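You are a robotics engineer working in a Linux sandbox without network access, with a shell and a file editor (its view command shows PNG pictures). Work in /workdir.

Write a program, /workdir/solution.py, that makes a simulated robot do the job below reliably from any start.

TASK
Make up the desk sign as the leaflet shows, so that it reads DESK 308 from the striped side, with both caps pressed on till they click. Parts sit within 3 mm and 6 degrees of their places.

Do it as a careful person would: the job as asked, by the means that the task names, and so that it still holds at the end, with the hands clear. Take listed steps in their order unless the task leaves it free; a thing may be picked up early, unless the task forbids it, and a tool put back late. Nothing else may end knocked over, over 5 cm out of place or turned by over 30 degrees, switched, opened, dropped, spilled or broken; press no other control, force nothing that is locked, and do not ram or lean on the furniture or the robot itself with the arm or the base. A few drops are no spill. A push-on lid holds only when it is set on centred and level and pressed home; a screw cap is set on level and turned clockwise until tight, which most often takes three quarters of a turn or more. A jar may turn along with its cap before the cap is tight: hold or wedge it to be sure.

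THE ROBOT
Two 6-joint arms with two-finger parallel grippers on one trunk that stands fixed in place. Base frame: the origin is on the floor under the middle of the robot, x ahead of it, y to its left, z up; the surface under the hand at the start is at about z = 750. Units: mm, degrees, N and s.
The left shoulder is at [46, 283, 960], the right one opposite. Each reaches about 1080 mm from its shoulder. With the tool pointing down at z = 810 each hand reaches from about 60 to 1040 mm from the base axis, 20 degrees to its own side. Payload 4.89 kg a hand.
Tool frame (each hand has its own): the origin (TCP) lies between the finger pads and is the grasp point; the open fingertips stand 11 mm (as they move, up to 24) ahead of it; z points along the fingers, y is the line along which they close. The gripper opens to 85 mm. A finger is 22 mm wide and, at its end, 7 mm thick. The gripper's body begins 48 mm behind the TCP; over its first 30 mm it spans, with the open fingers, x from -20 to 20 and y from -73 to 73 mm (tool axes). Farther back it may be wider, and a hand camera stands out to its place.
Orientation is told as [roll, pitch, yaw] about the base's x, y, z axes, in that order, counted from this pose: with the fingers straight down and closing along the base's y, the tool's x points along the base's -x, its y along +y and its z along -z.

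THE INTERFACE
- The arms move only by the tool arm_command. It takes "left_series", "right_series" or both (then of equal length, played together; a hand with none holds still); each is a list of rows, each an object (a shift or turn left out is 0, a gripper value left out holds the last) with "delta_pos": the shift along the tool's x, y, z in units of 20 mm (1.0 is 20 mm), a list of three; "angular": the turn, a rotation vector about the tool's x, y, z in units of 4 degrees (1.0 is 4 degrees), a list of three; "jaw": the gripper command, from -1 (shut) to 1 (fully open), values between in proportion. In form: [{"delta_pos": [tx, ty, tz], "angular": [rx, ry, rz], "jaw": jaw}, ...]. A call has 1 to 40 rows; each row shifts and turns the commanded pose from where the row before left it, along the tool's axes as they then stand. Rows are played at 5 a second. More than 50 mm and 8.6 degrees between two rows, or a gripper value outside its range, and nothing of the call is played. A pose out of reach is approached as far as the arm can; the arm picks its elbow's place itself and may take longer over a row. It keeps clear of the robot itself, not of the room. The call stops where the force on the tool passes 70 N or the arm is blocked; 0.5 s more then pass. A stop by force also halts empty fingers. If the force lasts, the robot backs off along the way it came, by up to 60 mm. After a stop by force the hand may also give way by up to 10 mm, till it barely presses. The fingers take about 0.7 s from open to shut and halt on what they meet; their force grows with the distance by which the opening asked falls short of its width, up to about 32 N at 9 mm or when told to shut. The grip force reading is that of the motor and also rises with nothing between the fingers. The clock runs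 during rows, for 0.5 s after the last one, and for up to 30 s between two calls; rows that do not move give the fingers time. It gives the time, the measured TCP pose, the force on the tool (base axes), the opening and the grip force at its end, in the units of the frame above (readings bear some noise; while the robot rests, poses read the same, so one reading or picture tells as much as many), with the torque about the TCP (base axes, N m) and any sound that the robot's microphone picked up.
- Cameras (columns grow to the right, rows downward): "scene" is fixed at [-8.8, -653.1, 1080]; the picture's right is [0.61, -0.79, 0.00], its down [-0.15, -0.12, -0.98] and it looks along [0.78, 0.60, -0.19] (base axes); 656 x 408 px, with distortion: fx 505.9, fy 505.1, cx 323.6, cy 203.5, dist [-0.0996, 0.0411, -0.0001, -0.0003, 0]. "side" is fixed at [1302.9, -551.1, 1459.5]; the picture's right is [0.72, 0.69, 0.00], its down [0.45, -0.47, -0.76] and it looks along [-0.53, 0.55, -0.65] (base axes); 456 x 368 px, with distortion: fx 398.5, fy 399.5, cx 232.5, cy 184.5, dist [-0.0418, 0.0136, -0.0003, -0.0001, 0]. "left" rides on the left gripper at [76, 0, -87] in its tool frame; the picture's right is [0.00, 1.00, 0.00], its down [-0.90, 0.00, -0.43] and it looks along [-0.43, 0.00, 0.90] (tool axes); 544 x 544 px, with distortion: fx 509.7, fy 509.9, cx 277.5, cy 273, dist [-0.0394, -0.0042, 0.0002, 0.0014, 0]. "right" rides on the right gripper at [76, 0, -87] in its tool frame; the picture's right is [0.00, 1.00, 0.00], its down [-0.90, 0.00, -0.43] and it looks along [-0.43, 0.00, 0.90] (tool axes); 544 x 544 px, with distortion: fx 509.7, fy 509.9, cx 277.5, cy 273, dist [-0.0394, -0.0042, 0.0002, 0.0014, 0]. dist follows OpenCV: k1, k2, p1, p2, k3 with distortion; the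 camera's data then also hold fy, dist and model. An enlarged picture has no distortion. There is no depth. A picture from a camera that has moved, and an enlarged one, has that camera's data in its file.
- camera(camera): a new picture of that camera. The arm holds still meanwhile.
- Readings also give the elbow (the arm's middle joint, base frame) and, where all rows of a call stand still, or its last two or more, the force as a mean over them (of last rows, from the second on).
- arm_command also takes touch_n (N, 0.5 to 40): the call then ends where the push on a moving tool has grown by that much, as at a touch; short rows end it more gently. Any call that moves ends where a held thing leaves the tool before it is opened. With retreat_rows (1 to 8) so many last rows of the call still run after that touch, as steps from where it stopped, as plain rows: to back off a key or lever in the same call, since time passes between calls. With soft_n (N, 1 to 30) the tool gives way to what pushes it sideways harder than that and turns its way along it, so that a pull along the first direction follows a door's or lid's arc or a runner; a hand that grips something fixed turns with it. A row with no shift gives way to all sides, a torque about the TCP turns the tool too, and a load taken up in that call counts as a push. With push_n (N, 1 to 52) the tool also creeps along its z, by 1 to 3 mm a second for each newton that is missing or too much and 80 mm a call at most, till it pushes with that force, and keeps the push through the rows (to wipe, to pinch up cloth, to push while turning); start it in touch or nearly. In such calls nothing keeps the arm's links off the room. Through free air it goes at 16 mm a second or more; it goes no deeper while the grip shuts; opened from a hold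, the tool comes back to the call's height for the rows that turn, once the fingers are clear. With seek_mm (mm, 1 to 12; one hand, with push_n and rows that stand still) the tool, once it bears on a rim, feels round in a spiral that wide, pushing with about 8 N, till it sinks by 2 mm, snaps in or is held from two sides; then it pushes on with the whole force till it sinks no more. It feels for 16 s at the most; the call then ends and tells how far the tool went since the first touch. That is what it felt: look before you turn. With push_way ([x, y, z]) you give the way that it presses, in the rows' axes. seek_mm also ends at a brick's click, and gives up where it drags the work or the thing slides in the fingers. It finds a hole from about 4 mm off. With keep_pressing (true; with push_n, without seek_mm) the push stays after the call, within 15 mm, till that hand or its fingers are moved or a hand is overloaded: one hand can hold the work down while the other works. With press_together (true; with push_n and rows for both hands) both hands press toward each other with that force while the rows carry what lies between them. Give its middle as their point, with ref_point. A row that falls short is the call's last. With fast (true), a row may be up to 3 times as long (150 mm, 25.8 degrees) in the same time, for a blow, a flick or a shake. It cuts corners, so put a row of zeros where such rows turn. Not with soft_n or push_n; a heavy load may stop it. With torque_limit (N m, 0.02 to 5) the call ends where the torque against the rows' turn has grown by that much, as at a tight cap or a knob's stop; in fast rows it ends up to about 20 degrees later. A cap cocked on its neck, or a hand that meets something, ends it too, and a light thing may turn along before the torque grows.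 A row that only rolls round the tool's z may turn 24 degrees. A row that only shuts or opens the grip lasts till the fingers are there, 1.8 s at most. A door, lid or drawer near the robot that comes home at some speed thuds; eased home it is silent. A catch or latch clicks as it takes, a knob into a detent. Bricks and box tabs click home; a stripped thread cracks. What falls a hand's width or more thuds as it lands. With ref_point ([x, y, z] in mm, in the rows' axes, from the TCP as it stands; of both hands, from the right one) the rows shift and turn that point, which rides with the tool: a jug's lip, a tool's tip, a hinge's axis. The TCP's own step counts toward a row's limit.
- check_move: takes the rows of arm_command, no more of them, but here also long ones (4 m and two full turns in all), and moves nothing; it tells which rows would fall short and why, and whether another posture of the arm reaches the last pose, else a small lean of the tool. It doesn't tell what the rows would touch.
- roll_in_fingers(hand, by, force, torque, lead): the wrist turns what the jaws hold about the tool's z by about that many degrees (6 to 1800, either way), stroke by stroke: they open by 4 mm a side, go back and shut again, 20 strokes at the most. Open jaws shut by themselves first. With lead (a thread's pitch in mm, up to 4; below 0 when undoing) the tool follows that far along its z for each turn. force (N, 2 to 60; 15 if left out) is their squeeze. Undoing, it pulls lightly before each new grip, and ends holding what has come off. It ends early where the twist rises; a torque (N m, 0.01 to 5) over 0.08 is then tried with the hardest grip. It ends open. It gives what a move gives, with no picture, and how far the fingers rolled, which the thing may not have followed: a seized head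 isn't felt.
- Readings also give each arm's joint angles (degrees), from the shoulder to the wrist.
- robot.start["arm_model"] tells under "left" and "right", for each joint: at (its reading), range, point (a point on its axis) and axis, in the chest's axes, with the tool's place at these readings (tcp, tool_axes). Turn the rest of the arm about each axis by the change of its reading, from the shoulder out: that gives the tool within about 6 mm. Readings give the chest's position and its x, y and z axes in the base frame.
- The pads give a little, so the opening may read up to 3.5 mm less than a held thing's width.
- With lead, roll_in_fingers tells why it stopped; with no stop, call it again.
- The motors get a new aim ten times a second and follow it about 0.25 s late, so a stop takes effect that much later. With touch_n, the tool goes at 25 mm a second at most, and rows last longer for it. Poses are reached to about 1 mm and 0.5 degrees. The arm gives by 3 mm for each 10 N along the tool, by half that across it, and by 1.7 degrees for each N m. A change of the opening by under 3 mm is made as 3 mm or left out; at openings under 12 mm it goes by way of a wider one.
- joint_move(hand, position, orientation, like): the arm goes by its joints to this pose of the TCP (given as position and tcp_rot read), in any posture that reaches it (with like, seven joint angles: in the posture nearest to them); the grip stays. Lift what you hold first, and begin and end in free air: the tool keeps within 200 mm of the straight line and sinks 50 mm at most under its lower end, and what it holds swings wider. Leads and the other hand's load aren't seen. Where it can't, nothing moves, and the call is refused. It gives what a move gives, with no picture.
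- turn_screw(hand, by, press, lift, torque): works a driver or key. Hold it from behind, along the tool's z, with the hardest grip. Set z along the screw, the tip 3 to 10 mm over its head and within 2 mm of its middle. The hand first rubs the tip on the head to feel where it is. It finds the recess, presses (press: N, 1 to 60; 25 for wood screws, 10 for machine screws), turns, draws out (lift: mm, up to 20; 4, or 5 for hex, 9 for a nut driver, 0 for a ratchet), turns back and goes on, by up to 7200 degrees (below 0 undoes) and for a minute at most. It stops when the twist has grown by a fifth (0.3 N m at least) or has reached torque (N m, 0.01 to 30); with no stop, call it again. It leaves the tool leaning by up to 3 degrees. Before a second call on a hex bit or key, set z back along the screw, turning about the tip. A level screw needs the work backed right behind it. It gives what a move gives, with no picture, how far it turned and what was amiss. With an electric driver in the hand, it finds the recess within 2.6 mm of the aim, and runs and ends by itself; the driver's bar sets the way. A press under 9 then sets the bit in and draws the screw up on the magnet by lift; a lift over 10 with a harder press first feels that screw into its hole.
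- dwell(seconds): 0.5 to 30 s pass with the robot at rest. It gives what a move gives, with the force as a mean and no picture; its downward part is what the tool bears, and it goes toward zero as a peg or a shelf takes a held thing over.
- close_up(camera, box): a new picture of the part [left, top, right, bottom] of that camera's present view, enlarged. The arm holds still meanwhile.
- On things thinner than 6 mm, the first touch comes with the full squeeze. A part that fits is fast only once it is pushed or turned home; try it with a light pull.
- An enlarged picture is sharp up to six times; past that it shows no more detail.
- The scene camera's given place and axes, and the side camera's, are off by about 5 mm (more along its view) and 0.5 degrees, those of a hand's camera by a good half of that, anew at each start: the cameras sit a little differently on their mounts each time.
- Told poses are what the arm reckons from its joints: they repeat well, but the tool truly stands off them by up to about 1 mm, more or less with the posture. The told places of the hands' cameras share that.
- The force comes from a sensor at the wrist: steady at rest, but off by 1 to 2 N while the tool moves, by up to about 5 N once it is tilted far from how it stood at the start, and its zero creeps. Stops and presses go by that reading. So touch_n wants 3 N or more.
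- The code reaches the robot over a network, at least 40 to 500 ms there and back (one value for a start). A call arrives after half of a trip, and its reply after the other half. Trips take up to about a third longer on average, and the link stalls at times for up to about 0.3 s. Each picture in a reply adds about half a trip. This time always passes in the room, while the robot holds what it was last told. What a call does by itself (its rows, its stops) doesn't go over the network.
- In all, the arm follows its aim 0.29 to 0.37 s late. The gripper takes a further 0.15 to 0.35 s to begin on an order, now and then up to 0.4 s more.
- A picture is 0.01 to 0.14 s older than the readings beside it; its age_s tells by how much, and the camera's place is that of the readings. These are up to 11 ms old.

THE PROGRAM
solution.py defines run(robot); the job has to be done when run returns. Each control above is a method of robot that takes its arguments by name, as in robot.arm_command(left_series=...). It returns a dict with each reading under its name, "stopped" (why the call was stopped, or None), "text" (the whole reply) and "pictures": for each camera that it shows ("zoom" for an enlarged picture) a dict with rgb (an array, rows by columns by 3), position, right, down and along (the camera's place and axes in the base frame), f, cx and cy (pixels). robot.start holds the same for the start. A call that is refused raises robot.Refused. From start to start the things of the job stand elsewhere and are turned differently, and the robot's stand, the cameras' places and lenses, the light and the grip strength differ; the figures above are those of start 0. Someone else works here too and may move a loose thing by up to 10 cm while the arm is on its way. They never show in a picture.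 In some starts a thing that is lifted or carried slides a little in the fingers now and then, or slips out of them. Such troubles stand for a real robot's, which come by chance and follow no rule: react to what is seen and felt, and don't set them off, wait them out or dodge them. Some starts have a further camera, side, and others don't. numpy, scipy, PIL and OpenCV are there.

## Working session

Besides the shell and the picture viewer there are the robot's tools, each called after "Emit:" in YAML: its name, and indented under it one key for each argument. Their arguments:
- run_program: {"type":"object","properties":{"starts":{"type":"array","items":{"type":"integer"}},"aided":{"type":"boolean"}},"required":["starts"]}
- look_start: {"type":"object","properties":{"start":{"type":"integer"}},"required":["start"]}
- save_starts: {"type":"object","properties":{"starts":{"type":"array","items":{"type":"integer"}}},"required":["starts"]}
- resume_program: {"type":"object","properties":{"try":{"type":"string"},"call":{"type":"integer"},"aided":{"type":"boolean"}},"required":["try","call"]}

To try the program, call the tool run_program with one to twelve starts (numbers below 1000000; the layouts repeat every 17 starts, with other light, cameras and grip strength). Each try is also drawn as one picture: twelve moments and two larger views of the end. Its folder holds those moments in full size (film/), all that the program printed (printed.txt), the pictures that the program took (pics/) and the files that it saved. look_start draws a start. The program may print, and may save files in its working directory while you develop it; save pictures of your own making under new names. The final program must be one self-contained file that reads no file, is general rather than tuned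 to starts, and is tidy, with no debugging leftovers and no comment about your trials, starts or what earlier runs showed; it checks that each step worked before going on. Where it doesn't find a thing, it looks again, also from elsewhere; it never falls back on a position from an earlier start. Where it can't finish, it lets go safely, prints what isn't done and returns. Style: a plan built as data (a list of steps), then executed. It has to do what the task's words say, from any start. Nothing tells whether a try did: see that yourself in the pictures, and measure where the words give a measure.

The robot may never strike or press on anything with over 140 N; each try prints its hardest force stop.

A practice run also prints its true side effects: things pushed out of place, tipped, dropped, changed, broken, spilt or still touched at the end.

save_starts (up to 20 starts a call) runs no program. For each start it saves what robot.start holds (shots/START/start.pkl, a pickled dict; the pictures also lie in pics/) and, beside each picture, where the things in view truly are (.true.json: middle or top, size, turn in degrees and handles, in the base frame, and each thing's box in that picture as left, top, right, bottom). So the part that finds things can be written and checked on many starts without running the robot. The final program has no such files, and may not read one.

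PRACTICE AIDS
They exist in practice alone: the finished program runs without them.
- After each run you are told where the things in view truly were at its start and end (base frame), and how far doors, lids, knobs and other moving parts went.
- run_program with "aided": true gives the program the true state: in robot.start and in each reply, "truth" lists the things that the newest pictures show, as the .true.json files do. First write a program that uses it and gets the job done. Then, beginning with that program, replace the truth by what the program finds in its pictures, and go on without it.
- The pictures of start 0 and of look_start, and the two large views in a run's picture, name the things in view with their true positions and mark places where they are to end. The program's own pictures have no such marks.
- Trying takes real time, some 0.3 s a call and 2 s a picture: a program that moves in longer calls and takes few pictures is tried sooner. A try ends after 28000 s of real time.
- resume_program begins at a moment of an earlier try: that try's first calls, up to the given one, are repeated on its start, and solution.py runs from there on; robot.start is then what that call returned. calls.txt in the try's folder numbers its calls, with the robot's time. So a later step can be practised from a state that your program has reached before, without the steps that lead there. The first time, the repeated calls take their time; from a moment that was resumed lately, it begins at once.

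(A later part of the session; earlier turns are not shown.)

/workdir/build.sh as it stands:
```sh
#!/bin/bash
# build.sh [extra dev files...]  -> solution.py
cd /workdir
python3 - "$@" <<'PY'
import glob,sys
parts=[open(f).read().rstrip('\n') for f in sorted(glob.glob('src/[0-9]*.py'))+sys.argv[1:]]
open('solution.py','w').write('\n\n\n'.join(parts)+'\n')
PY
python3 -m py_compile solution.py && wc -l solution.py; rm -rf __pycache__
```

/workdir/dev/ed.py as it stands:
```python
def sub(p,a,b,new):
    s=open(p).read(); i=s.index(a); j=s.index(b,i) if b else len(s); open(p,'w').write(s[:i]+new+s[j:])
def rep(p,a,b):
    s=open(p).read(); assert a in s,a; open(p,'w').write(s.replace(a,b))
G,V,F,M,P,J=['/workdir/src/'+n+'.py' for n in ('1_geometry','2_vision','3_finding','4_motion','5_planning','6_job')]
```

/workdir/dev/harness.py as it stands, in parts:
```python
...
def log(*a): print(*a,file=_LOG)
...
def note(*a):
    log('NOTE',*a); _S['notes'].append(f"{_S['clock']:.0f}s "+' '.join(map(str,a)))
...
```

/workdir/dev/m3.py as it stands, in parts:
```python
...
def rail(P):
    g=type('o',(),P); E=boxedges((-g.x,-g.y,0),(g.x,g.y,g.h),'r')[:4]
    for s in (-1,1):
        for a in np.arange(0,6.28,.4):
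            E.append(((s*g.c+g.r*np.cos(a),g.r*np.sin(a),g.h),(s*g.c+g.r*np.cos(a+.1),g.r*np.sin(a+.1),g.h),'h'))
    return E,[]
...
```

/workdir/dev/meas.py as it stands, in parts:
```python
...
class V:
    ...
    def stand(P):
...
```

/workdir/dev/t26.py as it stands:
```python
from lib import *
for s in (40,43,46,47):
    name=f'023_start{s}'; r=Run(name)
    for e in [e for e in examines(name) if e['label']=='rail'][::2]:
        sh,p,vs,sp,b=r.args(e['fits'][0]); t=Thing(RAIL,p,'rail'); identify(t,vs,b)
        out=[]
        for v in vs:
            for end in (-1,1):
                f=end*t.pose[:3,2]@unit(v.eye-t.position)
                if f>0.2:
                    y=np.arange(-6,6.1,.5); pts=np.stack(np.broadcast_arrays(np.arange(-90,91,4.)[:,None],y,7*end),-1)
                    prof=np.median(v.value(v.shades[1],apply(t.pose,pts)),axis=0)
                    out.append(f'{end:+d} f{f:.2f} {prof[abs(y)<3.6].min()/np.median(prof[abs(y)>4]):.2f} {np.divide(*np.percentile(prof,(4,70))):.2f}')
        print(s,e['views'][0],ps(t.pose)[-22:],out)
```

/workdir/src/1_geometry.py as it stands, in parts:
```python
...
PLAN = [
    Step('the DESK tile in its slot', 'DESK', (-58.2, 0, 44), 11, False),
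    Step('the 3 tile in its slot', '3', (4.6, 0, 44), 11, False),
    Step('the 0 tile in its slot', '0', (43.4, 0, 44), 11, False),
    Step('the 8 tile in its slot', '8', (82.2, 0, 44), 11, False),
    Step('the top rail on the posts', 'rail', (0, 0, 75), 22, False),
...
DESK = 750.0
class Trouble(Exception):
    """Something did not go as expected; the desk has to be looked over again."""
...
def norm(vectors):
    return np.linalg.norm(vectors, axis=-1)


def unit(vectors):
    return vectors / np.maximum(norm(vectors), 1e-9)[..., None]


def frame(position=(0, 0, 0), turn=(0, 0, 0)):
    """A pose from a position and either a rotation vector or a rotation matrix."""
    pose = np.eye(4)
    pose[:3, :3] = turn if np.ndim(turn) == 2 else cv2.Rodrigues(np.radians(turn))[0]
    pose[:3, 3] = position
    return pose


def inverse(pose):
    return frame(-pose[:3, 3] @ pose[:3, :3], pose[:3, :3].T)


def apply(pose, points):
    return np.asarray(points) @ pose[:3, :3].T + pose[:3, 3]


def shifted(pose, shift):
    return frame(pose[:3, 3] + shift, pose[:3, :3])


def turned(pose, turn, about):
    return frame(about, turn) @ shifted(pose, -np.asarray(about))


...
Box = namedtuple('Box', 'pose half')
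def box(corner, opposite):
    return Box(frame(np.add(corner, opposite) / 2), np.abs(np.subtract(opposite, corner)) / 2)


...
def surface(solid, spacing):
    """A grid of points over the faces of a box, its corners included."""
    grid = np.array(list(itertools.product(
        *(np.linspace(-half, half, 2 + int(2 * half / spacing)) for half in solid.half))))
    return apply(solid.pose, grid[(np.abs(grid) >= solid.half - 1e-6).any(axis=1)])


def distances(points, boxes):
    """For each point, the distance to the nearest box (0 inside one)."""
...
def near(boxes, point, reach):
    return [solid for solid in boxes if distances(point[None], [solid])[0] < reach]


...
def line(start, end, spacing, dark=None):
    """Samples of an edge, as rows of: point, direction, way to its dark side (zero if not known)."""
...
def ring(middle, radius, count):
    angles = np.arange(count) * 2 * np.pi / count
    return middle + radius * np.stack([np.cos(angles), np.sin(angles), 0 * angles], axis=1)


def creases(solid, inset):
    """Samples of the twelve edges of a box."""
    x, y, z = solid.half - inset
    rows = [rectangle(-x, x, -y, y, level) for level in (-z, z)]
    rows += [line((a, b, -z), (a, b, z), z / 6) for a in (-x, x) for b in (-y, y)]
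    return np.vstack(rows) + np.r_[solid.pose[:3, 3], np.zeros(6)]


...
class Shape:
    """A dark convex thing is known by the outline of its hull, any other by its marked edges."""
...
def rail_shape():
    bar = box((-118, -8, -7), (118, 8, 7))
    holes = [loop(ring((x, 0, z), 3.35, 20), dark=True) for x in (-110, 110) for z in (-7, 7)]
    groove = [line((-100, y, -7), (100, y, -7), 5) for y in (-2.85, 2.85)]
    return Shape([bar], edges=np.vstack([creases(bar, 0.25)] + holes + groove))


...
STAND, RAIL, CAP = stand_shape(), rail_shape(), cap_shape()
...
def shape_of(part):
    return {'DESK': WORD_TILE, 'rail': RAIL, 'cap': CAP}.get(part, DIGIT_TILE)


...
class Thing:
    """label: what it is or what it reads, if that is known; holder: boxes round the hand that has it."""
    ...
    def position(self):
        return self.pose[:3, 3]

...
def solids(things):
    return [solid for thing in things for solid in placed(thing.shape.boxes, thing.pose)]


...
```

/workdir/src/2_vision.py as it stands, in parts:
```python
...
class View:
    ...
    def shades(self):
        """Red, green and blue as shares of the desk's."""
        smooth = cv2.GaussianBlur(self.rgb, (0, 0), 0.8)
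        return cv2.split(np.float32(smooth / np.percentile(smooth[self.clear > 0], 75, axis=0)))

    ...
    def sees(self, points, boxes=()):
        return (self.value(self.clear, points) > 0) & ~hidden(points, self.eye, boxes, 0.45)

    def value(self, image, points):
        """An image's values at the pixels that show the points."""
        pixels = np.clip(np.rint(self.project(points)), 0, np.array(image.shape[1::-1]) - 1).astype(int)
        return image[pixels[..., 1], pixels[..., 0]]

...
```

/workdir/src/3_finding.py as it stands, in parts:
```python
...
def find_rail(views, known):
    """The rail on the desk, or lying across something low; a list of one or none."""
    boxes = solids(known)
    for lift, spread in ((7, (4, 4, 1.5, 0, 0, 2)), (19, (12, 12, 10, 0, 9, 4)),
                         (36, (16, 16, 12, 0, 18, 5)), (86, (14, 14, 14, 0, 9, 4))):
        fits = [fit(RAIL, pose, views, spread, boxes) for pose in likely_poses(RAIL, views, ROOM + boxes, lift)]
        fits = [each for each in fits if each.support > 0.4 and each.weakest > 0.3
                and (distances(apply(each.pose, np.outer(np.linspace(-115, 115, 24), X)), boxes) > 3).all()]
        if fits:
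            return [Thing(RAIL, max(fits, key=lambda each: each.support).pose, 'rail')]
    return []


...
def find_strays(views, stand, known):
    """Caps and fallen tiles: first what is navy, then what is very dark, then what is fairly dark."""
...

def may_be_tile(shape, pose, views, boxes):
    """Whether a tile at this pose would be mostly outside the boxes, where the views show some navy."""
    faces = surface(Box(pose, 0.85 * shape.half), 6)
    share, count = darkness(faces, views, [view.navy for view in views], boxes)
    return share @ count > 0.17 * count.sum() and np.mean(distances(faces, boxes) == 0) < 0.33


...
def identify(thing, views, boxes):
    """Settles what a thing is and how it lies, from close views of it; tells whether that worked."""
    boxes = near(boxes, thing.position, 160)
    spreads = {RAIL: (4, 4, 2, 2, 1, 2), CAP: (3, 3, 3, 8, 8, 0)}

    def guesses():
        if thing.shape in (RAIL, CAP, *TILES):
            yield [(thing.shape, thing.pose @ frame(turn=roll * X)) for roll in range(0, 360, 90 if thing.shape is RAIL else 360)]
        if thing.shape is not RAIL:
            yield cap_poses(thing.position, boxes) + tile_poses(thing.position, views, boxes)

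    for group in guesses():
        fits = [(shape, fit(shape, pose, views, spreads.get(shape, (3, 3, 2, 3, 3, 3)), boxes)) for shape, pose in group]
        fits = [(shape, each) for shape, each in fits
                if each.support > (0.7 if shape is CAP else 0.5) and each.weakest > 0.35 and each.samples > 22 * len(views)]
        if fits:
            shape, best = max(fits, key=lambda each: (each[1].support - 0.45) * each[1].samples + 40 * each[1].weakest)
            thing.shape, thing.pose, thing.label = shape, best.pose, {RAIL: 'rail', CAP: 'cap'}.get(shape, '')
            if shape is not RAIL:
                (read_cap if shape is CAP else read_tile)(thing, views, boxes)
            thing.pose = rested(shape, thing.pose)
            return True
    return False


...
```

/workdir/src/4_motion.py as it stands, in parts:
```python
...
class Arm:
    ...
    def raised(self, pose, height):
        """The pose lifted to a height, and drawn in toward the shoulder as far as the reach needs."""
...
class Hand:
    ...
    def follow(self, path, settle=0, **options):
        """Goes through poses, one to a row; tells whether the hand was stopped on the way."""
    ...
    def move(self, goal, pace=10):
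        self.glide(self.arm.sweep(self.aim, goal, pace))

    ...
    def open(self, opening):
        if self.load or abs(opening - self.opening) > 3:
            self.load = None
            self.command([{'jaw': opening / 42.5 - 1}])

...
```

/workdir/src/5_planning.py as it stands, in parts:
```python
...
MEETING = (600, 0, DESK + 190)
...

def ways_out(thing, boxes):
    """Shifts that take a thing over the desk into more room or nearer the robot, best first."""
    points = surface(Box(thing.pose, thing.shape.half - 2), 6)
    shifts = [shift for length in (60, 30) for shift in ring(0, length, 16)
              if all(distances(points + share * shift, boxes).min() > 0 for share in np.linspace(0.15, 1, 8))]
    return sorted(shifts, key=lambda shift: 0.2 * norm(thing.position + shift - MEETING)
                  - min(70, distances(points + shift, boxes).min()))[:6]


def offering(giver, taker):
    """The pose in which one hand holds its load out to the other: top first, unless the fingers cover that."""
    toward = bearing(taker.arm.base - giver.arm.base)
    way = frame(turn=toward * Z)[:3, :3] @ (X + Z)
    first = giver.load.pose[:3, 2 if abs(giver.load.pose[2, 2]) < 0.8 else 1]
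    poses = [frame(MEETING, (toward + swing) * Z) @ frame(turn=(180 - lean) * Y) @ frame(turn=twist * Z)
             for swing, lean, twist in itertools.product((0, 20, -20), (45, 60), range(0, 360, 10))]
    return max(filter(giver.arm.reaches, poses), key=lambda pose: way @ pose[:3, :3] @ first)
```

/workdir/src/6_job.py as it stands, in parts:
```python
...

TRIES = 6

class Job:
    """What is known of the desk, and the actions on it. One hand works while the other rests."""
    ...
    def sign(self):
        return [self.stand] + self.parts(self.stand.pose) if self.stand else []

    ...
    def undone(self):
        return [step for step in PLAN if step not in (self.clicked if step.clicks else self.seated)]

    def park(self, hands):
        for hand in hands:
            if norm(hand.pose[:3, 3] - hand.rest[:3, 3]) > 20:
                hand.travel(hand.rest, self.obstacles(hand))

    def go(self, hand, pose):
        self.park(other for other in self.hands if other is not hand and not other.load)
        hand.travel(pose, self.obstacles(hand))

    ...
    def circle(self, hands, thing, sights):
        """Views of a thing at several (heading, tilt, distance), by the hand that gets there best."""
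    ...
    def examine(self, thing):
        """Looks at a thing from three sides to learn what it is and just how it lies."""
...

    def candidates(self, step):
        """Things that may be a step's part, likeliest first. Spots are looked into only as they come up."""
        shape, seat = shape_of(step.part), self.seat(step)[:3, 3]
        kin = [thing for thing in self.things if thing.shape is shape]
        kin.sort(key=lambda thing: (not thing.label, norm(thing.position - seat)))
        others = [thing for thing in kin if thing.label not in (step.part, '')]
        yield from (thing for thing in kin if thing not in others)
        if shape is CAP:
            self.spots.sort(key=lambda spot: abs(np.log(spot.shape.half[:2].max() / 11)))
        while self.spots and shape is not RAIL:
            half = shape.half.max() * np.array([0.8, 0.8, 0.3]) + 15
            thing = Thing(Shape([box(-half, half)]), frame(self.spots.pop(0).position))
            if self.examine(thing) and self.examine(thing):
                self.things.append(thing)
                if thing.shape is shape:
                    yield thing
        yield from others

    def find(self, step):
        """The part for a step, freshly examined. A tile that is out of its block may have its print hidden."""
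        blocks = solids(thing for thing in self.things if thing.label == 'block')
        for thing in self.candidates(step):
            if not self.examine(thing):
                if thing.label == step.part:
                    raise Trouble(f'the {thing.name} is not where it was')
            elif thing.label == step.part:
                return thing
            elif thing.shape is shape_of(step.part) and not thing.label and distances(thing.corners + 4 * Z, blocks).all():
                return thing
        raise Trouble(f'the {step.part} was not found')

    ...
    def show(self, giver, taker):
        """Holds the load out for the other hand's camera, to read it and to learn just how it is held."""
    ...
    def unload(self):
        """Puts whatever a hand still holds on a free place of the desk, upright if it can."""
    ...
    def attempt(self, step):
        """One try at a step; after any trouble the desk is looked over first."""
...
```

```bash
cd /workdir && rm -rf src_v3 && cp -r src src_v3 && cd dev && python3 - <<'EOF'
from ed import *
rep(G,"""    groove = [line((-100, y, -7), (100, y, -7), 5) for y in (-2.85, 2.85)]
    return Shape([bar], edges=np.vstack([creases(bar, 0.25)] + holes + groove))""","""    return Shape([bar], edges=np.vstack([creases(bar, 0.25)] + holes))""")
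rep(F,"""def may_be_tile(""",'''def read_rail(rail, views, boxes):
    """Turns a rail's axes over if the dark line of its groove shows at the top, or fails to show at the bottom."""
    along, across = np.meshgrid(np.arange(-90, 91, 4.0), np.arange(-6, 6.1, 0.5))
    upright = 0
    for view, end in itertools.product(views, (-1, 1)):
        points = apply(rail.pose, np.stack([along, across, 0 * along + 7 * end], axis=-1))
        seen = view.sees(points[12], boxes)
        if seen.sum() > 10 and end * rail.pose[:3, 2] @ unit(view.eye - rail.position) > 0.3:
            profile = np.median(view.value(view.shades[1], points[:, seen]), axis=1)
            middle = np.abs(across[:, 0]) < 3.8
            upright += end * (profile[middle].min() / np.median(profile[~middle]) - 0.78)
    if upright < 0:
        rail.pose = rail.pose @ frame(turn=180 * X)


def may_be_tile(''')
rep(F,"""            yield [(thing.shape, thing.pose @ frame(turn=roll * X)) for roll in range(0, 360, 90 if thing.shape is RAIL else 360)]
""","""            yield [(thing.shape, thing.pose @ frame(turn=roll * X)) for roll in ((0, 90) if thing.shape is RAIL else (0,))]
""")
rep(F,"""            if shape is not RAIL:
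                (read_cap if shape is CAP else read_tile)(thing, views, boxes)
""","""            {RAIL: read_rail, CAP: read_cap}.get(shape, read_tile)(thing, views, boxes)
""")
rep(F,"np.linspace(-115, 115, 24), X)), boxes) > 3).all()]","np.linspace(-115, 115, 24), X)), boxes) > 0.5).all()]")
sub(P,"def ways_out(","def offering(",'''def ways_out(thing, boxes):
    """Shifts over the desk that leave more room round a thing for fingers and gripper or bring it nearer, best first."""
    points = surface(Box(thing.pose, thing.shape.half - 2), 6)
    middle = points[norm(points - thing.position) < 45]

    def overlap(shift):
        return np.sum(distances(points + shift, boxes) == 0)

    def merit(shift):
        fingers = min(distances(middle + shift, boxes).min(), 30)
        gripper = min(distances(thing.position[None] + shift + 55 * Z, boxes)[0], 90)
        return fingers + gripper - 0.2 * norm(thing.position + shift - MEETING)

    shifts = [shift for length in (60, 35, 15) for shift in ring(0, length, 16)
              if all(overlap(share * shift) <= (1 - share) * overlap(0) for share in np.linspace(0.2, 1, 8))]
    return sorted(shifts, key=merit, reverse=True)[:8]


''')
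sub(J,"    def candidates(self","    def find(self",'''    def blocks(self):
        return [thing for thing in self.things if thing.label == 'block']

    def strays(self):
        """The spots of the last overview, then those that closer looks round the stand and the blocks show."""
        while self.spots:
            yield self.spots.pop(0)
        for thing in [self.stand] + self.blocks():
            area = Thing(Shape([box((-170, -110, 0), (170, 110, 30))]), thing.pose)
            sights = [(40 * self.surveys + turn, 30, 340) for turn in range(0, 360, 60)]
            views = self.circle(self.hands, area, sights)
            if len(views) > 2:
                spots = find_strays(views, self.stand, self.sign() + self.things)
                yield from (spot for spot in spots if near(solids([area]), spot.position, 40))

    def candidates(self, step):
        """Things that may be a step's part, likeliest first. Spots are looked into only as they come up."""
        shape, seat = shape_of(step.part), self.seat(step)[:3, 3]
        kin = [thing for thing in self.things if thing.shape is shape]
        kin.sort(key=lambda thing: (not thing.label, norm(thing.position - seat)))
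        others = [thing for thing in kin if thing.label not in (step.part, '')]
        yield from (thing for thing in kin if thing not in others)
        if shape is CAP:
            self.spots.sort(key=lambda spot: abs(np.log(spot.shape.half[:2].max() / 11)))
        half = shape.half.max() * np.array([0.8, 0.8, 0.3]) + 15
        for spot in () if shape is RAIL else self.strays():
            thing = Thing(Shape([box(-half, half)]), frame(spot.position))
            if self.examine(thing) and self.examine(thing):
                self.things.append(thing)
                if thing.shape is shape:
                    yield thing
        yield from others

''')
rep(J,"blocks = solids(thing for thing in self.things if thing.label == 'block')","blocks = solids(self.blocks())")
EOF
cat > x_drop.py <<'EOF'
# experiment: let parts fall on the way, to exercise the recovery
_insert0=Job.insert; _dropped=set(); _rng=[None]
DROP_P=0.6
def insert(self,hand,step,end):
    if _rng[0] is None: _rng[0]=np.random.default_rng(int(np.asarray(hand.robot.start['pictures']['left']['rgb']).sum()))
    r=_rng[0]
    if step not in _dropped:
        _dropped.add(step)
        if r.random()<DROP_P:
            goal=end@inverse(hand.load.pose); u=r.random()
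            hover=shifted(goal,(105-step.seat[2]+hand.load.shape.half[2])*Z)
            if u<0.5:
                pose=shifted(hand.aim,r.normal(0,6,3)*(1,1,0)+r.uniform(0,70)*Z)
                hand.move(hand.arm.raised(turned(pose,r.normal(0,9,3),pose[:3,3]),0))
            else:
                if u<0.8: pose=shifted(hover,(hand.pose[:3,3]-hover[:3,3])*(1,1,0)*r.uniform(0.2,1))
                elif u<0.94: pose=shifted(hover,goal[:3,1]*np.copysign(55,-goal[:3,1]@self.stand.pose[:3,1]))
                else: pose=shifted(hover,r.normal(0,5,3)*(1,1,0))
                self.go(hand,hand.arm.raised(pose,DESK+120))
            hand.open(hand.opening+14); hand.follow([],settle=8)
            note('DROP',step.part,pose[:3,3].round())
            raise Trouble('dropped for test')
    _insert0(self,hand,step,end)
Job.insert=insert
def work(self):
    for step in PLAN:
        for _ in range(9):
            try:
                if step in self.undone(): self.attempt(step)
            except Trouble as trouble: self.stale=True
        note('STEP',step.part,'FAILED' if step in self.undone() else 'ok')
        if step in self.undone() and step.part=='rail': break
    self.unload(); self.park(self.hands)
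Job.work=work
EOF
python3 t26.py | cut -c1-40; cd .. && ./build.sh dev/x_drop.py dev/harness.py
```

```text
40 57  ] [83.75 -0.    0.  ] ['+1 f0.74 
40 114  ] [84.49 -0.    0.  ] ['+1 f0.74
40 171  ] [84.17 -0.   90.  ] ['-1 f0.62
40 228 [ 83.83  -0.   180.  ] ['-1 f0.74
43 57 7.  ] [6.38 0.   0.  ] ['+1 f0.74 
43 116 7.  ] [7.86 0.   0.  ] ['+1 f0.74
43 175 7.  ] [6.21 0.   0.  ] ['+1 f0.74
43 232 7.  ] [4.81 0.   0.  ] ['+1 f0.74
46 57  ] [92.43 -0.   -0.  ] ['+1 f0.74 
47 58 7.  ] [86.5 -0.   0. ] ['+1 f0.73 
47 115 [ 85.72  -0.   -90.  ] ['+1 f0.47
47 172 88.42   -0.   -180.  ] ['-1 f0.73
47 229 [  87.1   -0.  -180. ] ['-1 f0.73
1862 solution.py
```

```bash
cd /workdir && sed -i 's/^TRIES = 6/TRIES = 15/' src/6_job.py && ./build.sh dev/harness.py
```

```text
1826 solution.py
```

Emit:
run_program:
  starts: [51,52,53,54,55,56,57,58,59,60,61,62]
  aided: true

```text
start 51: the program ran to its end; ended at 646 s after 315 calls; force stops 0; side effects: none; picture: runs/024_start51/film.png
truly, at the start (base frame, mm): sign stand middle [661.0, 11.0, 795.0], turned -131.0 degrees; word tile middle [944.0, -287.0, 784.0], turned -101.0 degrees; number three tile middle [930.0, -361.0, 784.0], turned -101.0 degrees; number zero tile middle [834.0, 150.0, 784.0], turned -106.0 degrees; number eight tile middle [865.0, 256.0, 784.0], turned -106.0 degrees; top rail middle [705.0, -308.0, 757.0], turned 66.0 degrees; post cap middle [847.0, 1.0, 758.0], turned -76.0 degrees; post cap middle [820.0, -116.0, 758.0], turned -11.0 degrees; number five tile middle [849.0, 203.0, 784.0], turned -106.0 degrees; slotted block middle [849.0, 203.0, 759.0], turned -106.0 degrees; slotted block middle [944.0, -287.0, 759.0], turned -101.0 degrees; number six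 tile middle [959.0, -214.0, 784.0], turned -101.0 degrees
truly, at the end (base frame, mm): sign stand middle [661.0, 11.0, 795.0], turned -131.0 degrees; word tile middle [699.0, 55.0, 794.0], turned -131.0 degrees; number three tile middle [658.0, 7.0, 794.0], turned -131.0 degrees; number zero tile middle [632.0, -22.0, 794.0], turned -131.0 degrees; number eight tile middle [607.0, -52.0, 794.0], turned -131.0 degrees; top rail middle [661.0, 11.0, 825.0], turned 49.0 degrees; post cap middle [732.0, 94.0, 840.0], turned -56.0 degrees; post cap middle [589.0, -73.0, 840.0], turned 8.0 degrees
The sign is made up.

start 52: the program ran to its end; ended at 1685 s after 689 calls; force stops 0; side effects: none; picture: runs/024_start52/film.png
truly, at the start (base frame, mm): sign stand middle [527.0, -291.0, 795.0], turned -68.0 degrees; word tile middle [891.0, -411.0, 784.0], turned -104.0 degrees; number three tile middle [873.0, -484.0, 784.0], turned -104.0 degrees; number zero tile middle [630.0, 113.0, 784.0], turned -116.0 degrees; number eight tile middle [678.0, 212.0, 784.0], turned -116.0 degrees; top rail middle [795.0, 7.0, 757.0], turned -120.0 degrees; post cap middle [777.0, -195.0, 758.0], turned 0.0 degrees; post cap middle [843.0, -198.0, 758.0], turned 122.0 degrees; number five tile middle [654.0, 163.0, 784.0], turned -116.0 degrees; slotted block middle [654.0, 163.0, 759.0], turned -116.0 degrees
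truly, at the end (base frame, mm): sign stand middle [527.0, -291.0, 795.0], turned -68.0 degrees; word tile middle [505.0, -237.0, 794.0], turned -67.0 degrees; number three tile middle [529.0, -295.0, 794.0], turned -68.0 degrees; number zero tile middle [543.0, -331.0, 794.0], turned -67.0 degrees; number eight tile middle [558.0, -367.0, 794.0], turned -67.0 degrees; top rail middle [527.0, -291.0, 825.0], turned 112.0 degrees; post cap middle [485.0, -189.0, 840.0], turned 22.0 degrees; post cap middle [569.0, -392.0, 840.0], turned -95.0 degrees
the 3 tile in its slot: the 3 tile slipped out of the fingers
the 3 tile in its slot: the tile slipped out of the fingers
the 0 tile in its slot: the 0 tile slipped out of the fingers
the right cap pressed on: the cap did not come between the fingers
the right cap pressed on: the cap slipped out of the fingers
The sign is made up.

start 53: the program ran to its end; ended at 729 s after 337 calls; force stops 0; side effects: none; picture: runs/024_start53/film.png
truly, at the start (base frame, mm): sign stand middle [780.0, -68.0, 795.0], turned 46.0 degrees; word tile middle [910.0, -317.0, 784.0], turned -75.0 degrees; number three tile middle [929.0, -389.0, 784.0], turned -75.0 degrees; number zero tile middle [820.0, 181.0, 784.0], turned -105.0 degrees; number eight tile middle [849.0, 287.0, 784.0], turned -105.0 degrees; top rail middle [944.0, -42.0, 757.0], turned -92.0 degrees; post cap middle [783.0, -315.0, 758.0], turned 81.0 degrees; post cap middle [1097.0, -205.0, 758.0], turned -174.0 degrees; number six tile middle [890.0, -244.0, 784.0], turned -75.0 degrees; number five tile middle [835.0, 234.0, 784.0], turned -105.0 degrees; slotted block middle [835.0, 234.0, 759.0], turned -105.0 degrees; slotted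 block middle [910.0, -317.0, 759.0], turned -75.0 degrees
truly, at the end (base frame, mm): sign stand middle [780.0, -68.0, 795.0], turned 46.0 degrees; word tile middle [740.0, -110.0, 794.0], turned 46.0 degrees; number three tile middle [784.0, -65.0, 794.0], turned 46.0 degrees; number zero tile middle [810.0, -37.0, 794.0], turned 46.0 degrees; number eight tile middle [838.0, -9.0, 794.0], turned 46.0 degrees; top rail middle [780.0, -68.0, 825.0], turned -134.0 degrees; post cap middle [704.0, -147.0, 840.0], turned 97.0 degrees; post cap middle [857.0, 11.0, 840.0], turned -158.0 degrees
the 0 tile in its slot: the 0 tile slipped out of the fingers
The sign is made up.

start 54: the program did not end by itself; ended at 93 s after 55 calls; force stops 0; side effects: none; picture: runs/024_start54/film.png
truly, at the start (base frame, mm): sign stand middle [844.0, -119.0, 795.0], turned -71.0 degrees; word tile middle [709.0, -394.0, 784.0], turned -92.0 degrees; number three tile middle [705.0, -469.0, 784.0], turned -92.0 degrees; number zero tile middle [830.0, 152.0, 784.0], turned -58.0 degrees; number eight tile middle [771.0, 245.0, 784.0], turned -58.0 degrees; top rail middle [646.0, -25.0, 757.0], turned -122.0 degrees; post cap middle [887.0, -282.0, 758.0], turned -146.0 degrees; post cap middle [547.0, -195.0, 758.0], turned -132.0 degrees; number six tile middle [712.0, -319.0, 784.0], turned -92.0 degrees; slotted block middle [709.0, -394.0, 759.0], turned -92.0 degrees; number five tile middle [801.0, 198.0, 784.0], turned -58.0 degrees; slotted block middle [801.0, 198.0, 759.0], turned -58.0 degrees
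truly, at the end (base frame, mm): sign stand middle [844.0, -119.0, 795.0], turned -71.0 degrees; word tile middle [709.0, -394.0, 784.0], turned -92.0 degrees; number three tile middle [705.0, -469.0, 784.0], turned -92.0 degrees; number zero tile middle [830.0, 152.0, 784.0], turned -58.0 degrees; number eight tile middle [771.0, 245.0, 784.0], turned -58.0 degrees; top rail middle [646.0, -25.0, 757.0], turned -122.0 degrees; post cap middle [887.0, -282.0, 758.0], turned -146.0 degrees; post cap middle [547.0, -195.0, 758.0], turned -132.0 degrees; number six tile middle [712.0, -319.0, 784.0], turned -92.0 degrees; slotted block middle [709.0, -394.0, 759.0], turned -92.0 degrees; number five tile middle [801.0, 198.0, 784.0], turned -58.0 degrees

start 55: the program ran to its end; ended at 731 s after 333 calls; force stops 0; side effects: none; picture: runs/024_start55/film.png
truly, at the start (base frame, mm): sign stand middle [891.0, 24.0, 795.0], turned 110.0 degrees; word tile middle [932.0, -282.0, 784.0], turned -107.0 degrees; number three tile middle [910.0, -354.0, 784.0], turned -107.0 degrees; number zero tile middle [893.0, 222.0, 784.0], turned -77.0 degrees; number eight tile middle [869.0, 330.0, 784.0], turned -77.0 degrees; top rail middle [688.0, 16.0, 757.0], turned -111.0 degrees; post cap middle [800.0, -342.0, 758.0], turned -28.0 degrees; post cap middle [728.0, -132.0, 758.0], turned 118.0 degrees; number five tile middle [881.0, 276.0, 784.0], turned -77.0 degrees; slotted block middle [881.0, 276.0, 759.0], turned -77.0 degrees
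truly, at the end (base frame, mm): sign stand middle [891.0, 24.0, 795.0], turned 110.0 degrees; word tile middle [911.0, -31.0, 794.0], turned 110.0 degrees; number three tile middle [889.0, 28.0, 794.0], turned 110.0 degrees; number zero tile middle [876.0, 65.0, 794.0], turned 110.0 degrees; number eight tile middle [863.0, 101.0, 794.0], turned 110.0 degrees; top rail middle [891.0, 24.0, 825.0], turned -70.0 degrees; post cap middle [854.0, 127.0, 840.0], turned -8.0 degrees; post cap middle [929.0, -80.0, 840.0], turned 137.0 degrees
The sign is made up.

start 56: the program ran to its end; ended at 639 s after 308 calls; force stops 0; side effects: none; picture: runs/024_start56/film.png
truly, at the start (base frame, mm): sign stand middle [846.0, 34.0, 795.0], turned -1.0 degrees; word tile middle [854.0, -263.0, 784.0], turned -74.0 degrees; number three tile middle [875.0, -335.0, 784.0], turned -74.0 degrees; number zero tile middle [708.0, 206.0, 784.0], turned -122.0 degrees; number eight tile middle [766.0, 300.0, 784.0], turned -122.0 degrees; top rail middle [769.0, -57.0, 757.0], turned 2.0 degrees; post cap middle [942.0, -179.0, 758.0], turned 71.0 degrees; post cap middle [776.0, -294.0, 758.0], turned 74.0 degrees; number five tile middle [737.0, 253.0, 784.0], turned -122.0 degrees; slotted block middle [737.0, 253.0, 759.0], turned -122.0 degrees; number six tile middle [833.0, -191.0, 784.0], turned -74.0 degrees; slotted block middle [854.0, -263.0, 759.0], turned -74.0 degrees
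truly, at the end (base frame, mm): sign stand middle [846.0, 34.0, 795.0], turned -1.0 degrees; word tile middle [788.0, 35.0, 794.0], turned -1.0 degrees; number three tile middle [851.0, 34.0, 794.0], turned -1.0 degrees; number zero tile middle [889.0, 33.0, 794.0], turned -1.0 degrees; number eight tile middle [928.0, 32.0, 794.0], turned -1.0 degrees; top rail middle [846.0, 34.0, 825.0], turned -1.0 degrees; post cap middle [736.0, 36.0, 840.0], turned 100.0 degrees; post cap middle [956.0, 32.0, 840.0], turned 103.0 degrees
The sign is made up.

start 57: the program did not end by itself; ended at 115 s after 55 calls; force stops 0; side effects: none; picture: runs/024_start57/film.png
truly, at the start (base frame, mm): sign stand middle [651.0, 33.0, 795.0], turned 120.0 degrees; word tile middle [806.0, -273.0, 784.0], turned -75.0 degrees; number three tile middle [825.0, -345.0, 784.0], turned -75.0 degrees; number zero tile middle [880.0, 147.0, 784.0], turned -103.0 degrees; number eight tile middle [904.0, 254.0, 784.0], turned -103.0 degrees; top rail middle [810.0, 302.0, 757.0], turned -96.0 degrees; post cap middle [687.0, -337.0, 758.0], turned 82.0 degrees; post cap middle [662.0, -170.0, 758.0], turned -131.0 degrees; number six tile middle [787.0, -200.0, 784.0], turned -75.0 degrees; slotted block middle [806.0, -273.0, 759.0], turned -75.0 degrees
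truly, at the end (base frame, mm): sign stand middle [651.0, 33.0, 795.0], turned 120.0 degrees; word tile middle [806.0, -273.0, 784.0], turned -75.0 degrees; number three tile middle [825.0, -345.0, 784.0], turned -75.0 degrees; number zero tile middle [880.0, 147.0, 784.0], turned -103.0 degrees; number eight tile middle [904.0, 254.0, 784.0], turned -103.0 degrees; top rail middle [810.0, 302.0, 757.0], turned -96.0 degrees; post cap middle [687.0, -337.0, 758.0], turned 82.0 degrees; post cap middle [662.0, -170.0, 758.0], turned -131.0 degrees; number six tile middle [787.0, -200.0, 784.0], turned -75.0 degrees; slotted block middle [806.0, -273.0, 759.0], turned -75.0 degrees; number five tile middle [892.0, 201.0, 784.0], turned -103.0 degrees; slotted block middle [892.0, 201.0, 759.0], turned -103.0 degrees

start 58: the program did not end by itself; ended at 100 s after 55 calls; force stops 0; side effects: none; picture: runs/024_start58/film.png
truly, at the start (base frame, mm): sign stand middle [885.0, -78.0, 795.0], turned -168.0 degrees; word tile middle [869.0, -293.0, 784.0], turned -68.0 degrees; number three tile middle [896.0, -363.0, 784.0], turned -68.0 degrees; number zero tile middle [793.0, 260.0, 784.0], turned -122.0 degrees; number eight tile middle [851.0, 354.0, 784.0], turned -122.0 degrees; top rail middle [582.0, -18.0, 757.0], turned 102.0 degrees; post cap middle [713.0, -285.0, 758.0], turned -15.0 degrees; post cap middle [704.0, 61.0, 758.0], turned -28.0 degrees; number five tile middle [822.0, 307.0, 784.0], turned -122.0 degrees; number six tile middle [841.0, -223.0, 784.0], turned -68.0 degrees; slotted block middle [822.0, 307.0, 759.0], turned -122.0 degrees; slotted block middle [869.0, -293.0, 759.0], turned -68.0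 degrees
truly, at the end (base frame, mm): sign stand middle [885.0, -78.0, 795.0], turned -168.0 degrees; word tile middle [869.0, -293.0, 784.0], turned -68.0 degrees; number three tile middle [896.0, -363.0, 784.0], turned -68.0 degrees; number zero tile middle [793.0, 260.0, 784.0], turned -122.0 degrees; number eight tile middle [851.0, 354.0, 784.0], turned -122.0 degrees; top rail middle [582.0, -18.0, 757.0], turned 102.0 degrees; post cap middle [713.0, -285.0, 758.0], turned -15.0 degrees; post cap middle [704.0, 61.0, 758.0], turned -28.0 degrees; number six tile middle [841.0, -223.0, 784.0], turned -68.0 degrees; slotted block middle [869.0, -293.0, 759.0], turned -68.0 degrees

start 59: the program ran to its end; ended at 696 s after 310 calls; force stops 0; side effects: none; picture: runs/024_start59/film.png
truly, at the start (base frame, mm): sign stand middle [816.0, -11.0, 795.0], turned -140.0 degrees; word tile middle [902.0, -271.0, 784.0], turned -93.0 degrees; number three tile middle [898.0, -346.0, 784.0], turned -93.0 degrees; number zero tile middle [894.0, 227.0, 784.0], turned -73.0 degrees; number eight tile middle [863.0, 332.0, 784.0], turned -73.0 degrees; top rail middle [768.0, 332.0, 757.0], turned 76.0 degrees; post cap middle [789.0, -410.0, 758.0], turned -170.0 degrees; post cap middle [839.0, -350.0, 758.0], turned 0.0 degrees
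truly, at the end (base frame, mm): sign stand middle [816.0, -11.0, 795.0], turned -140.0 degrees; word tile middle [861.0, 26.0, 794.0], turned -140.0 degrees; number three tile middle [812.0, -15.0, 794.0], turned -140.0 degrees; number zero tile middle [783.0, -39.0, 794.0], turned -140.0 degrees; number eight tile middle [753.0, -64.0, 794.0], turned -140.0 degrees; top rail middle [816.0, -11.0, 825.0], turned 40.0 degrees; post cap middle [731.0, -82.0, 840.0], turned -160.0 degrees; post cap middle [900.0, 59.0, 840.0], turned 39.0 degrees
The sign is made up.

start 60: the program ran to its end; ended at 586 s after 287 calls; force stops 0; side effects: none; picture: runs/024_start60/film.png
truly, at the start (base frame, mm): sign stand middle [850.0, -61.0, 795.0], turned -171.0 degrees; word tile middle [851.0, -251.0, 784.0], turned -99.0 degrees; number three tile middle [839.0, -325.0, 784.0], turned -99.0 degrees; number zero tile middle [804.0, 253.0, 784.0], turned -103.0 degrees; number eight tile middle [829.0, 360.0, 784.0], turned -103.0 degrees; top rail middle [646.0, 69.0, 757.0], turned 7.0 degrees; post cap middle [960.0, -222.0, 758.0], turned -144.0 degrees; post cap middle [678.0, -267.0, 758.0], turned 7.0 degrees; number five tile middle [816.0, 306.0, 784.0], turned -103.0 degrees; slotted block middle [816.0, 306.0, 759.0], turned -103.0 degrees; slotted block middle [851.0, -251.0, 759.0], turned -99.0 degrees
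truly, at the end (base frame, mm): sign stand middle [850.0, -61.0, 795.0], turned -171.0 degrees; word tile middle [908.0, -52.0, 794.0], turned -171.0 degrees; number three tile middle [846.0, -62.0, 794.0], turned -171.0 degrees; number zero tile middle [807.0, -67.0, 794.0], turned -171.0 degrees; number eight tile middle [769.0, -73.0, 794.0], turned -171.0 degrees; top rail middle [850.0, -61.0, 825.0], turned 9.0 degrees; post cap middle [958.0, -44.0, 840.0], turned -136.0 degrees; post cap middle [741.0, -77.0, 840.0], turned 16.0 degrees
The sign is made up.

start 61: the program ran to its end; ended at 820 s after 334 calls; force stops 0; side effects: none; picture: runs/024_start61/film.png
truly, at the start (base frame, mm): sign stand middle [709.0, 86.0, 795.0], turned 95.0 degrees; word tile middle [939.0, -255.0, 784.0], turned -51.0 degrees; number three tile middle [986.0, -314.0, 784.0], turned -51.0 degrees; number zero tile middle [915.0, 277.0, 784.0], turned -113.0 degrees; number eight tile middle [958.0, 379.0, 784.0], turned -113.0 degrees; top rail middle [795.0, 277.0, 757.0], turned -86.0 degrees; post cap middle [827.0, -106.0, 758.0], turned 162.0 degrees; post cap middle [726.0, -145.0, 758.0], turned -53.0 degrees; number five tile middle [937.0, 328.0, 784.0], turned -113.0 degrees; slotted block middle [937.0, 328.0, 759.0], turned -113.0 degrees; number six tile middle [892.0, -197.0, 784.0], turned -51.0 degrees
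truly, at the end (base frame, mm): sign stand middle [709.0, 86.0, 795.0], turned 95.0 degrees; word tile middle [715.0, 28.0, 794.0], turned 95.0 degrees; number three tile middle [709.0, 91.0, 794.0], turned 95.0 degrees; number zero tile middle [706.0, 129.0, 794.0], turned 95.0 degrees; number eight tile middle [702.0, 168.0, 794.0], turned 95.0 degrees; top rail middle [709.0, 86.0, 825.0], turned -85.0 degrees; post cap middle [699.0, 196.0, 840.0], turned -163.0 degrees; post cap middle [719.0, -23.0, 840.0], turned -48.0 degrees
the right cap pressed on: the cap is not where it was
The sign is made up.

start 62: the program ran to its end; ended at 2679 s after 986 calls; force stops 0; side effects: none; picture: runs/024_start62/film.png
truly, at the start (base frame, mm): sign stand middle [696.0, 112.0, 795.0], turned -106.0 degrees; word tile middle [862.0, -269.0, 784.0], turned -57.0 degrees; number three tile middle [903.0, -332.0, 784.0], turned -57.0 degrees; number zero tile middle [835.0, 157.0, 784.0], turned -103.0 degrees; number eight tile middle [859.0, 264.0, 784.0], turned -103.0 degrees; top rail middle [654.0, -179.0, 757.0], turned 136.0 degrees; post cap middle [750.0, -340.0, 758.0], turned 137.0 degrees; post cap middle [792.0, -424.0, 758.0], turned 97.0 degrees; number five tile middle [847.0, 211.0, 784.0], turned -103.0 degrees; slotted block middle [847.0, 211.0, 759.0], turned -103.0 degrees; number six tile middle [821.0, -206.0, 784.0], turned -57.0 degrees; slotted block middle [862.0, -269.0, 759.0], turned -57.0 degrees; desk sign leaflet middle [1077.0, 365.0, 883.0], turned -74.0 degrees
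truly, at the end (base frame, mm): sign stand middle [696.0, 112.0, 795.0], turned -106.0 degrees; word tile middle [809.0, -111.0, 752.0], turned -89.0 degrees; number three tile middle [903.0, -332.0, 784.0], turned -57.0 degrees; number zero tile middle [835.0, 157.0, 784.0], turned -103.0 degrees; number eight tile middle [859.0, 264.0, 784.0], turned -103.0 degrees; top rail middle [654.0, -179.0, 757.0], turned 136.0 degrees; post cap middle [750.0, -340.0, 758.0], turned 137.0 degrees; post cap middle [792.0, -424.0, 758.0], turned 97.0 degrees
the DESK tile in its slot: the DESK tile slipped out of the fingers
the DESK tile in its slot: the fingers did not close on the tile
the DESK tile in its slot: the fingers did not close on the tile
the DESK tile in its slot: the fingers did not close on the tile
the DESK tile in its slot: the fingers did not close on the tile
the DESK tile in its slot: the fingers did not close on the tile
the DESK tile in its slot: the fingers did not close on the tile
the DESK tile in its slot: the fingers did not close on the tile
the DESK tile in its slot: the fingers did not close on the tile
the DESK tile in its slot: the fingers did not close on the tile
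the DESK tile in its slot: the fingers did not close on the tile
the DESK tile in its slot: the fingers did not close on the tile
the DESK tile in its slot: the fingers did not close on the tile
the DESK tile in its slot: the fingers did not close on the tile
the DESK tile in its slot: the fingers did not close on the tile
Not done: the DESK tile in its slot, the 3 tile in its slot, the 0 tile in its slot, the 8 tile in its slot, the top rail on the posts, the left cap pressed on, the right cap pressed on
```

```bash
cd /workdir; for s in 54 57 58; do ls runs/024_start$s | tr '\n' ' '; echo; cat runs/024_start$s/printed.txt | tail -5; tail -3 runs/024_start$s/log.txt | cut -c1-160; tail -2 runs/024_start$s/calls.txt | cut -c1-200; done; free -m; cat /sys/fs/cgroup/memory.max /sys/fs/cgroup/memory.peak /sys/fs/cgroup/memory.events 2>/dev/null; dmesg 2>/dev/null | tail -5
```

```text
calls.txt film film.png log.txt pics printed.txt solution.py 
   fit25 RAIL [3, 5, 7, 9] [1019.7 -480.4  757.1][89.9  0.   0. ] d [1.7 2.2 0.1] [ 0.   0.  -2.1] sup 0.25 0.14 n 809
   fit26 RAIL [3, 5, 7, 9] [1019.6 -281.2  757.2][90.  0.  0.] d [-3.2  0.4  0.2] [ 0.  0. -0.] sup 0.23 0.08 n 1343
   fit27 RAIL [3, 5, 7, 9] [1018.8 -321.   758.1][89.9  0.   0. ] d [-1.   1.2  1.1] [ 0.   0.  -0.1] sup 0.25 0.13 n 1203
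54 92.8 s arm_command
55 92.9 s close_up
calls.txt film film.png log.txt pics printed.txt solution.py 
   fit25 RAIL [3, 5, 7, 9] [1068.3 -384.9  756.3][89.9  0.   0. ] d [ 1.2  1.6 -0.7] [ 0.   0.  -2.1] sup 0.26 0.16 n 1135
   fit26 RAIL [3, 5, 7, 9] [1067.9 -194.4  756.8][90.1  0.   0. ] d [-4.4  0.1 -0.2] [0.  0.  0.1] sup 0.24 0.10 n 1387
   fit27 RAIL [3, 5, 7, 9] [1067.9 -236.4  756.8][90.1  0.   0. ] d [-4.4  0.1 -0.2] [0.  0.  0.1] sup 0.23 0.06 n 1393
54 114.5 s arm_command
55 115.0 s close_up
calls.txt film film.png log.txt pics printed.txt solution.py 
   fit24 RAIL [3, 5, 7, 9] [1066.  -383.6  757.3][89.9  0.   0. ] d [-1.6  4.   0.3] [ 0.   0.  -0.1] sup 0.30 0.20 n 1119
   fit25 RAIL [3, 5, 7, 9] [1066.5 -159.   757.3][89.9  0.   0. ] d [3.  3.5 0.3] [ 0.   0.  -0.1] sup 0.28 0.17 n 1344
   fit26 RAIL [3, 5, 7, 9] [1066.3 -192.8  757.4][89.9  0.   0. ] d [-0.8  3.7  0.4] [ 0.   0.  -0.1] sup 0.28 0.15 n 1249
54 100.1 s arm_command
55 100.3 s close_up
               total        used        free      shared  buff/cache   available
Mem:            3984         283        3762          13         126        3701
Swap:              0           0           0
```

```bash
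cd /workdir && dev/nt 024 | cut -c1-700; n=$(grep -n "did not close" runs/024_start62/log.txt | head -1 | cut -d: -f1); W=150 dev/lg 024_start62 $((n-32)) $((n)) 'PIC\|BLOCK\|mount\|thing\|fit.*CAP'
```

```text
== 51
END 646.1s undone 0|

== 52
216s insert 3 tile slipped out of fingers|401s drag|473s drag|533s set_down|580s show tile slipped out of fingers|805s hand_over|882s insert 0 tile slipped out of fingers|1094s hand_over|1391s grasp cap did not come between fingers|1513s insert cap slipped out of fingers|END 1685.3s undone 0|

== 53
272s insert 0 tile slipped out of fingers|END 729.2s undone 0|

== 54

== 55
153s set_down|278s set_down|END 731.3s undone 0|

== 56
END 639.1s undone 0|

== 57

== 58

== 59
END 695.9s undone 0|

== 60
END 585.5s undone 0|

== 61
615s advance cap is not where it was|END 819.8s undone 0|

== 62
146s insert DESK tile slipped out of fingers|329s grasp fingers did not close on tile|510s grasp fingers did not close on tile|692s grasp fingers did not close on tile|872s grasp fingers did not close on tile|1054s grasp fingers did not close on tile|1233s grasp fingers did not close on tile|1413s grasp fingers did not close on tile|1593s grasp fingers did not close on tile|1769s grasp fingers did not close on tile|1953s grasp fingers did not close on tile|2138s grasp fingers did not close on tile|2316s grasp fingers did not close on tile|2495s grasp fingers did not close on tile|2673s grasp fingers did not close on tile|END 2679.0s undone 7|

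255: #118 t282.2 r n16 [673.5 -98.7 898.8] [-0.1 -16.7 -8.3] F [0.0 -0.4 0.5] w 85.2 0.1 
257: #120 t287.3 r n16 [780.4 -199.9 898.1] [0.0 -16.4 101.6] F [0.6 0.5 -1.3] w 85.2 0.0 
259: fit71 WORD [117 119 121] [761.9 -111.3 752 ][90 0.1 -89.7] d [0.3 0.5 -0.1] [0.3 0 0.1] sup 0.86 0.83 n 205
260:<< examine True <WORD [761.9 -111.3 752.5][90 0 -90]> cpu 0.3
261:>> examine <WORD [761.9 -111.3 752.5][90 0 -90]>
262: #122 t295.5 r n31 [790.6 -38.2 905.4] [3.6 -11.6 -119.2] F [0.3 0.4 -0.3] w 85.2 0.0 
264: #124 t300.7 r n16 [672.8 -98.0 898.7] [0.0 -16.6 -8.3] F [0.4 0.1 0.5] w 85.2 0.0 
266: #126 t305.9 r n16 [780.4 -199.0 899.2] [0.0 -16.5 101.4] F [0.8 0.2 -0.9] w 85.2 0.0 
268: fit72 WORD [123 125 127] [761.7 -111.2 752.1][90 -0 -89.6] d [0.1 0.4 0.2] [0.4 0 -0 ] sup 0.96 0.91 n 205
269:<< examine True <WORD [761.7 -111.2 752.5][90 -0 -90]> cpu 0.4
270:>> pick move(right grip [29 -18.6 0 ][180 0 90] to False) <WORD [761.7 -111.2 752.5][90 -0 -90]>
271:>> grasp move(right grip [29 -18.6 0 ][180 0 90] to False) <WORD [761.7 -111.2 752.5][90 -0 -90]> 
272: #128 t309.6 r n6 [721.6 -81.8 869.3] [-0.1 0.1 89.9] F [0.6 0.1 -0.1] w 85.2 0.0 
273: #129 t311.4 r n1 0.8823529411764706 [721.6 -82.0 869.3] [-0.1 0.1 89.9] F [0.8 0.1 -0.2] w 80.0 0.2 
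275: fit73 WORD [130] [762.2 -111.3 752.5][90 -0 -90] d [-0.1 0 -0.5] [0 0 -0] sup 0.76 0.58 n 68
276: #131 t315.8 r n6 {touch_n: 7} [762.3 -82.1 826.1] [0.0 0.1 89.9] F [0.4 0.6 -0.3] w 80.0 0.0 
277: #132 t319.1 r n11 {touch_n: 7} [762.2 -82.1 770.9] [0.0 0.1 89.9] F [0.8 0.3 -0.2] w 80.0 0.0 
278: #133 t320.5 r n1 [762.2 -82.1 770.9] [-0.1 0.1 89.9] F [0.7 0.4 -0.3] w 80.0 0.0 
280: fit74 WORD [134] [761.7 -111.3 752.5][90 -0 -90] d [0 0 0.6] [0 0 0] sup 0.76 0.53 n 70
282: TRUE word tile (772.0 -112.0 752.0) -90.0 90
283: #136 t325.9 r n1 0.8823529411764706 [763.2 -82.4 778.1] [0.1 0.0 89.9] F [0.7 0.3 -0.5] w 80.8 0.2 
284: TRUE word tile (771.0 -112.0 752.0) -90.0 90
285: #137 t328.6 r n7 [763.3 -82.5 833.0] [0.1 0.0 89.9] F [0.8 0.5 -0.4] w 80.8 0.0 
286:NOTE TROUBLE in grasp the fingers did not close on the tilegrep: /workdir/runs/024_start54/notes.txt: No such file or directory
grep: /workdir/runs/024_start57/notes.txt: No such file or directory
grep: /workdir/runs/024_start58/notes.txt: No such file or directory
```

```bash
cd /workdir; grep -n " n1  -1 " runs/024_start62/log.txt | sed 's/  */ /g; s/, / /g' | cut -c1-200 | head -8; echo; grep -h -A1 "PIC" runs/024_start5[23]/log.txt >/dev/null; for r in 024_start52 022_start31 022_start35 022_start32 022_start29 022_start38 022_start33 022_start30; do grep -B3 " n1  -1 " runs/$r/log.txt | grep " n1  -1 " | awk -v r=$r '{z=$9; gsub(/[],]/,"",z); if (z<779) print r,$0}' | sed 's/  */ /g; s/, / /g' | grep " w [35][0-9]\| w [0-2][0-9]*\.[0-9] .*stop" | cut -c1-150; done
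```

```text
138: #70 t139.9 r n1 -1 [861.9 -268.3 797.0] [-0.2 -0.1 123.1] F [0.1 -0.1 -0.4] w 4.8 26.4 
281: #135 t323.6 r n1 -1 [763.1 -82.4 778.0] [0.1 0.0 89.9] F [0.1 0.2 0.8] w 0.0 21.3 stopped in row 1 (right hand): the held thing left the tool; the comma 
419: #200 t505.1 r n1 -1 [773.2 -140.9 777.9] [0.2 0.0 90.1] F [-0.4 0.2 2.7] w 0.0 18.4 stopped in row 1 (right hand): the held thing left the tool; the comma 
557: #265 t687.4 r n1 -1 [773.8 -82.5 777.8] [-0.2 0.0 89.9] F [0.7 -0.1 2.0] w 0.0 23.4 stopped in row 1 (right hand): the held thing left the tool; the comma 
693: #330 t866.8 r n1 -1 [774.1 -140.7 777.9] [-0.3 0.0 90.1] F [-1.8 0.9 11.7] w 0.0 19.0 
832: #395 t1048.4 r n1 -1 [783.3 -80.9 777.8] [-0.1 0.0 88.7] F [-4.3 0.3 14.0] w 0.0 19.4 
972: #460 t1228.0 r n1 -1 [765.7 -80.5 778.0] [0.1 0.0 88.9] F [0.1 1.7 -0.5] w 0.0 23.7 stopped in row 1 (right hand): the held thing left the tool; the comma 
1108: #525 t1406.0 r n1 -1 [767.5 -80.1 777.9] [0.0 0.0 89.6] F [0.5 1.8 0.6] w 0.0 7.2 stopped in row 1 (right hand): the held thing left the tool; the comma 
```

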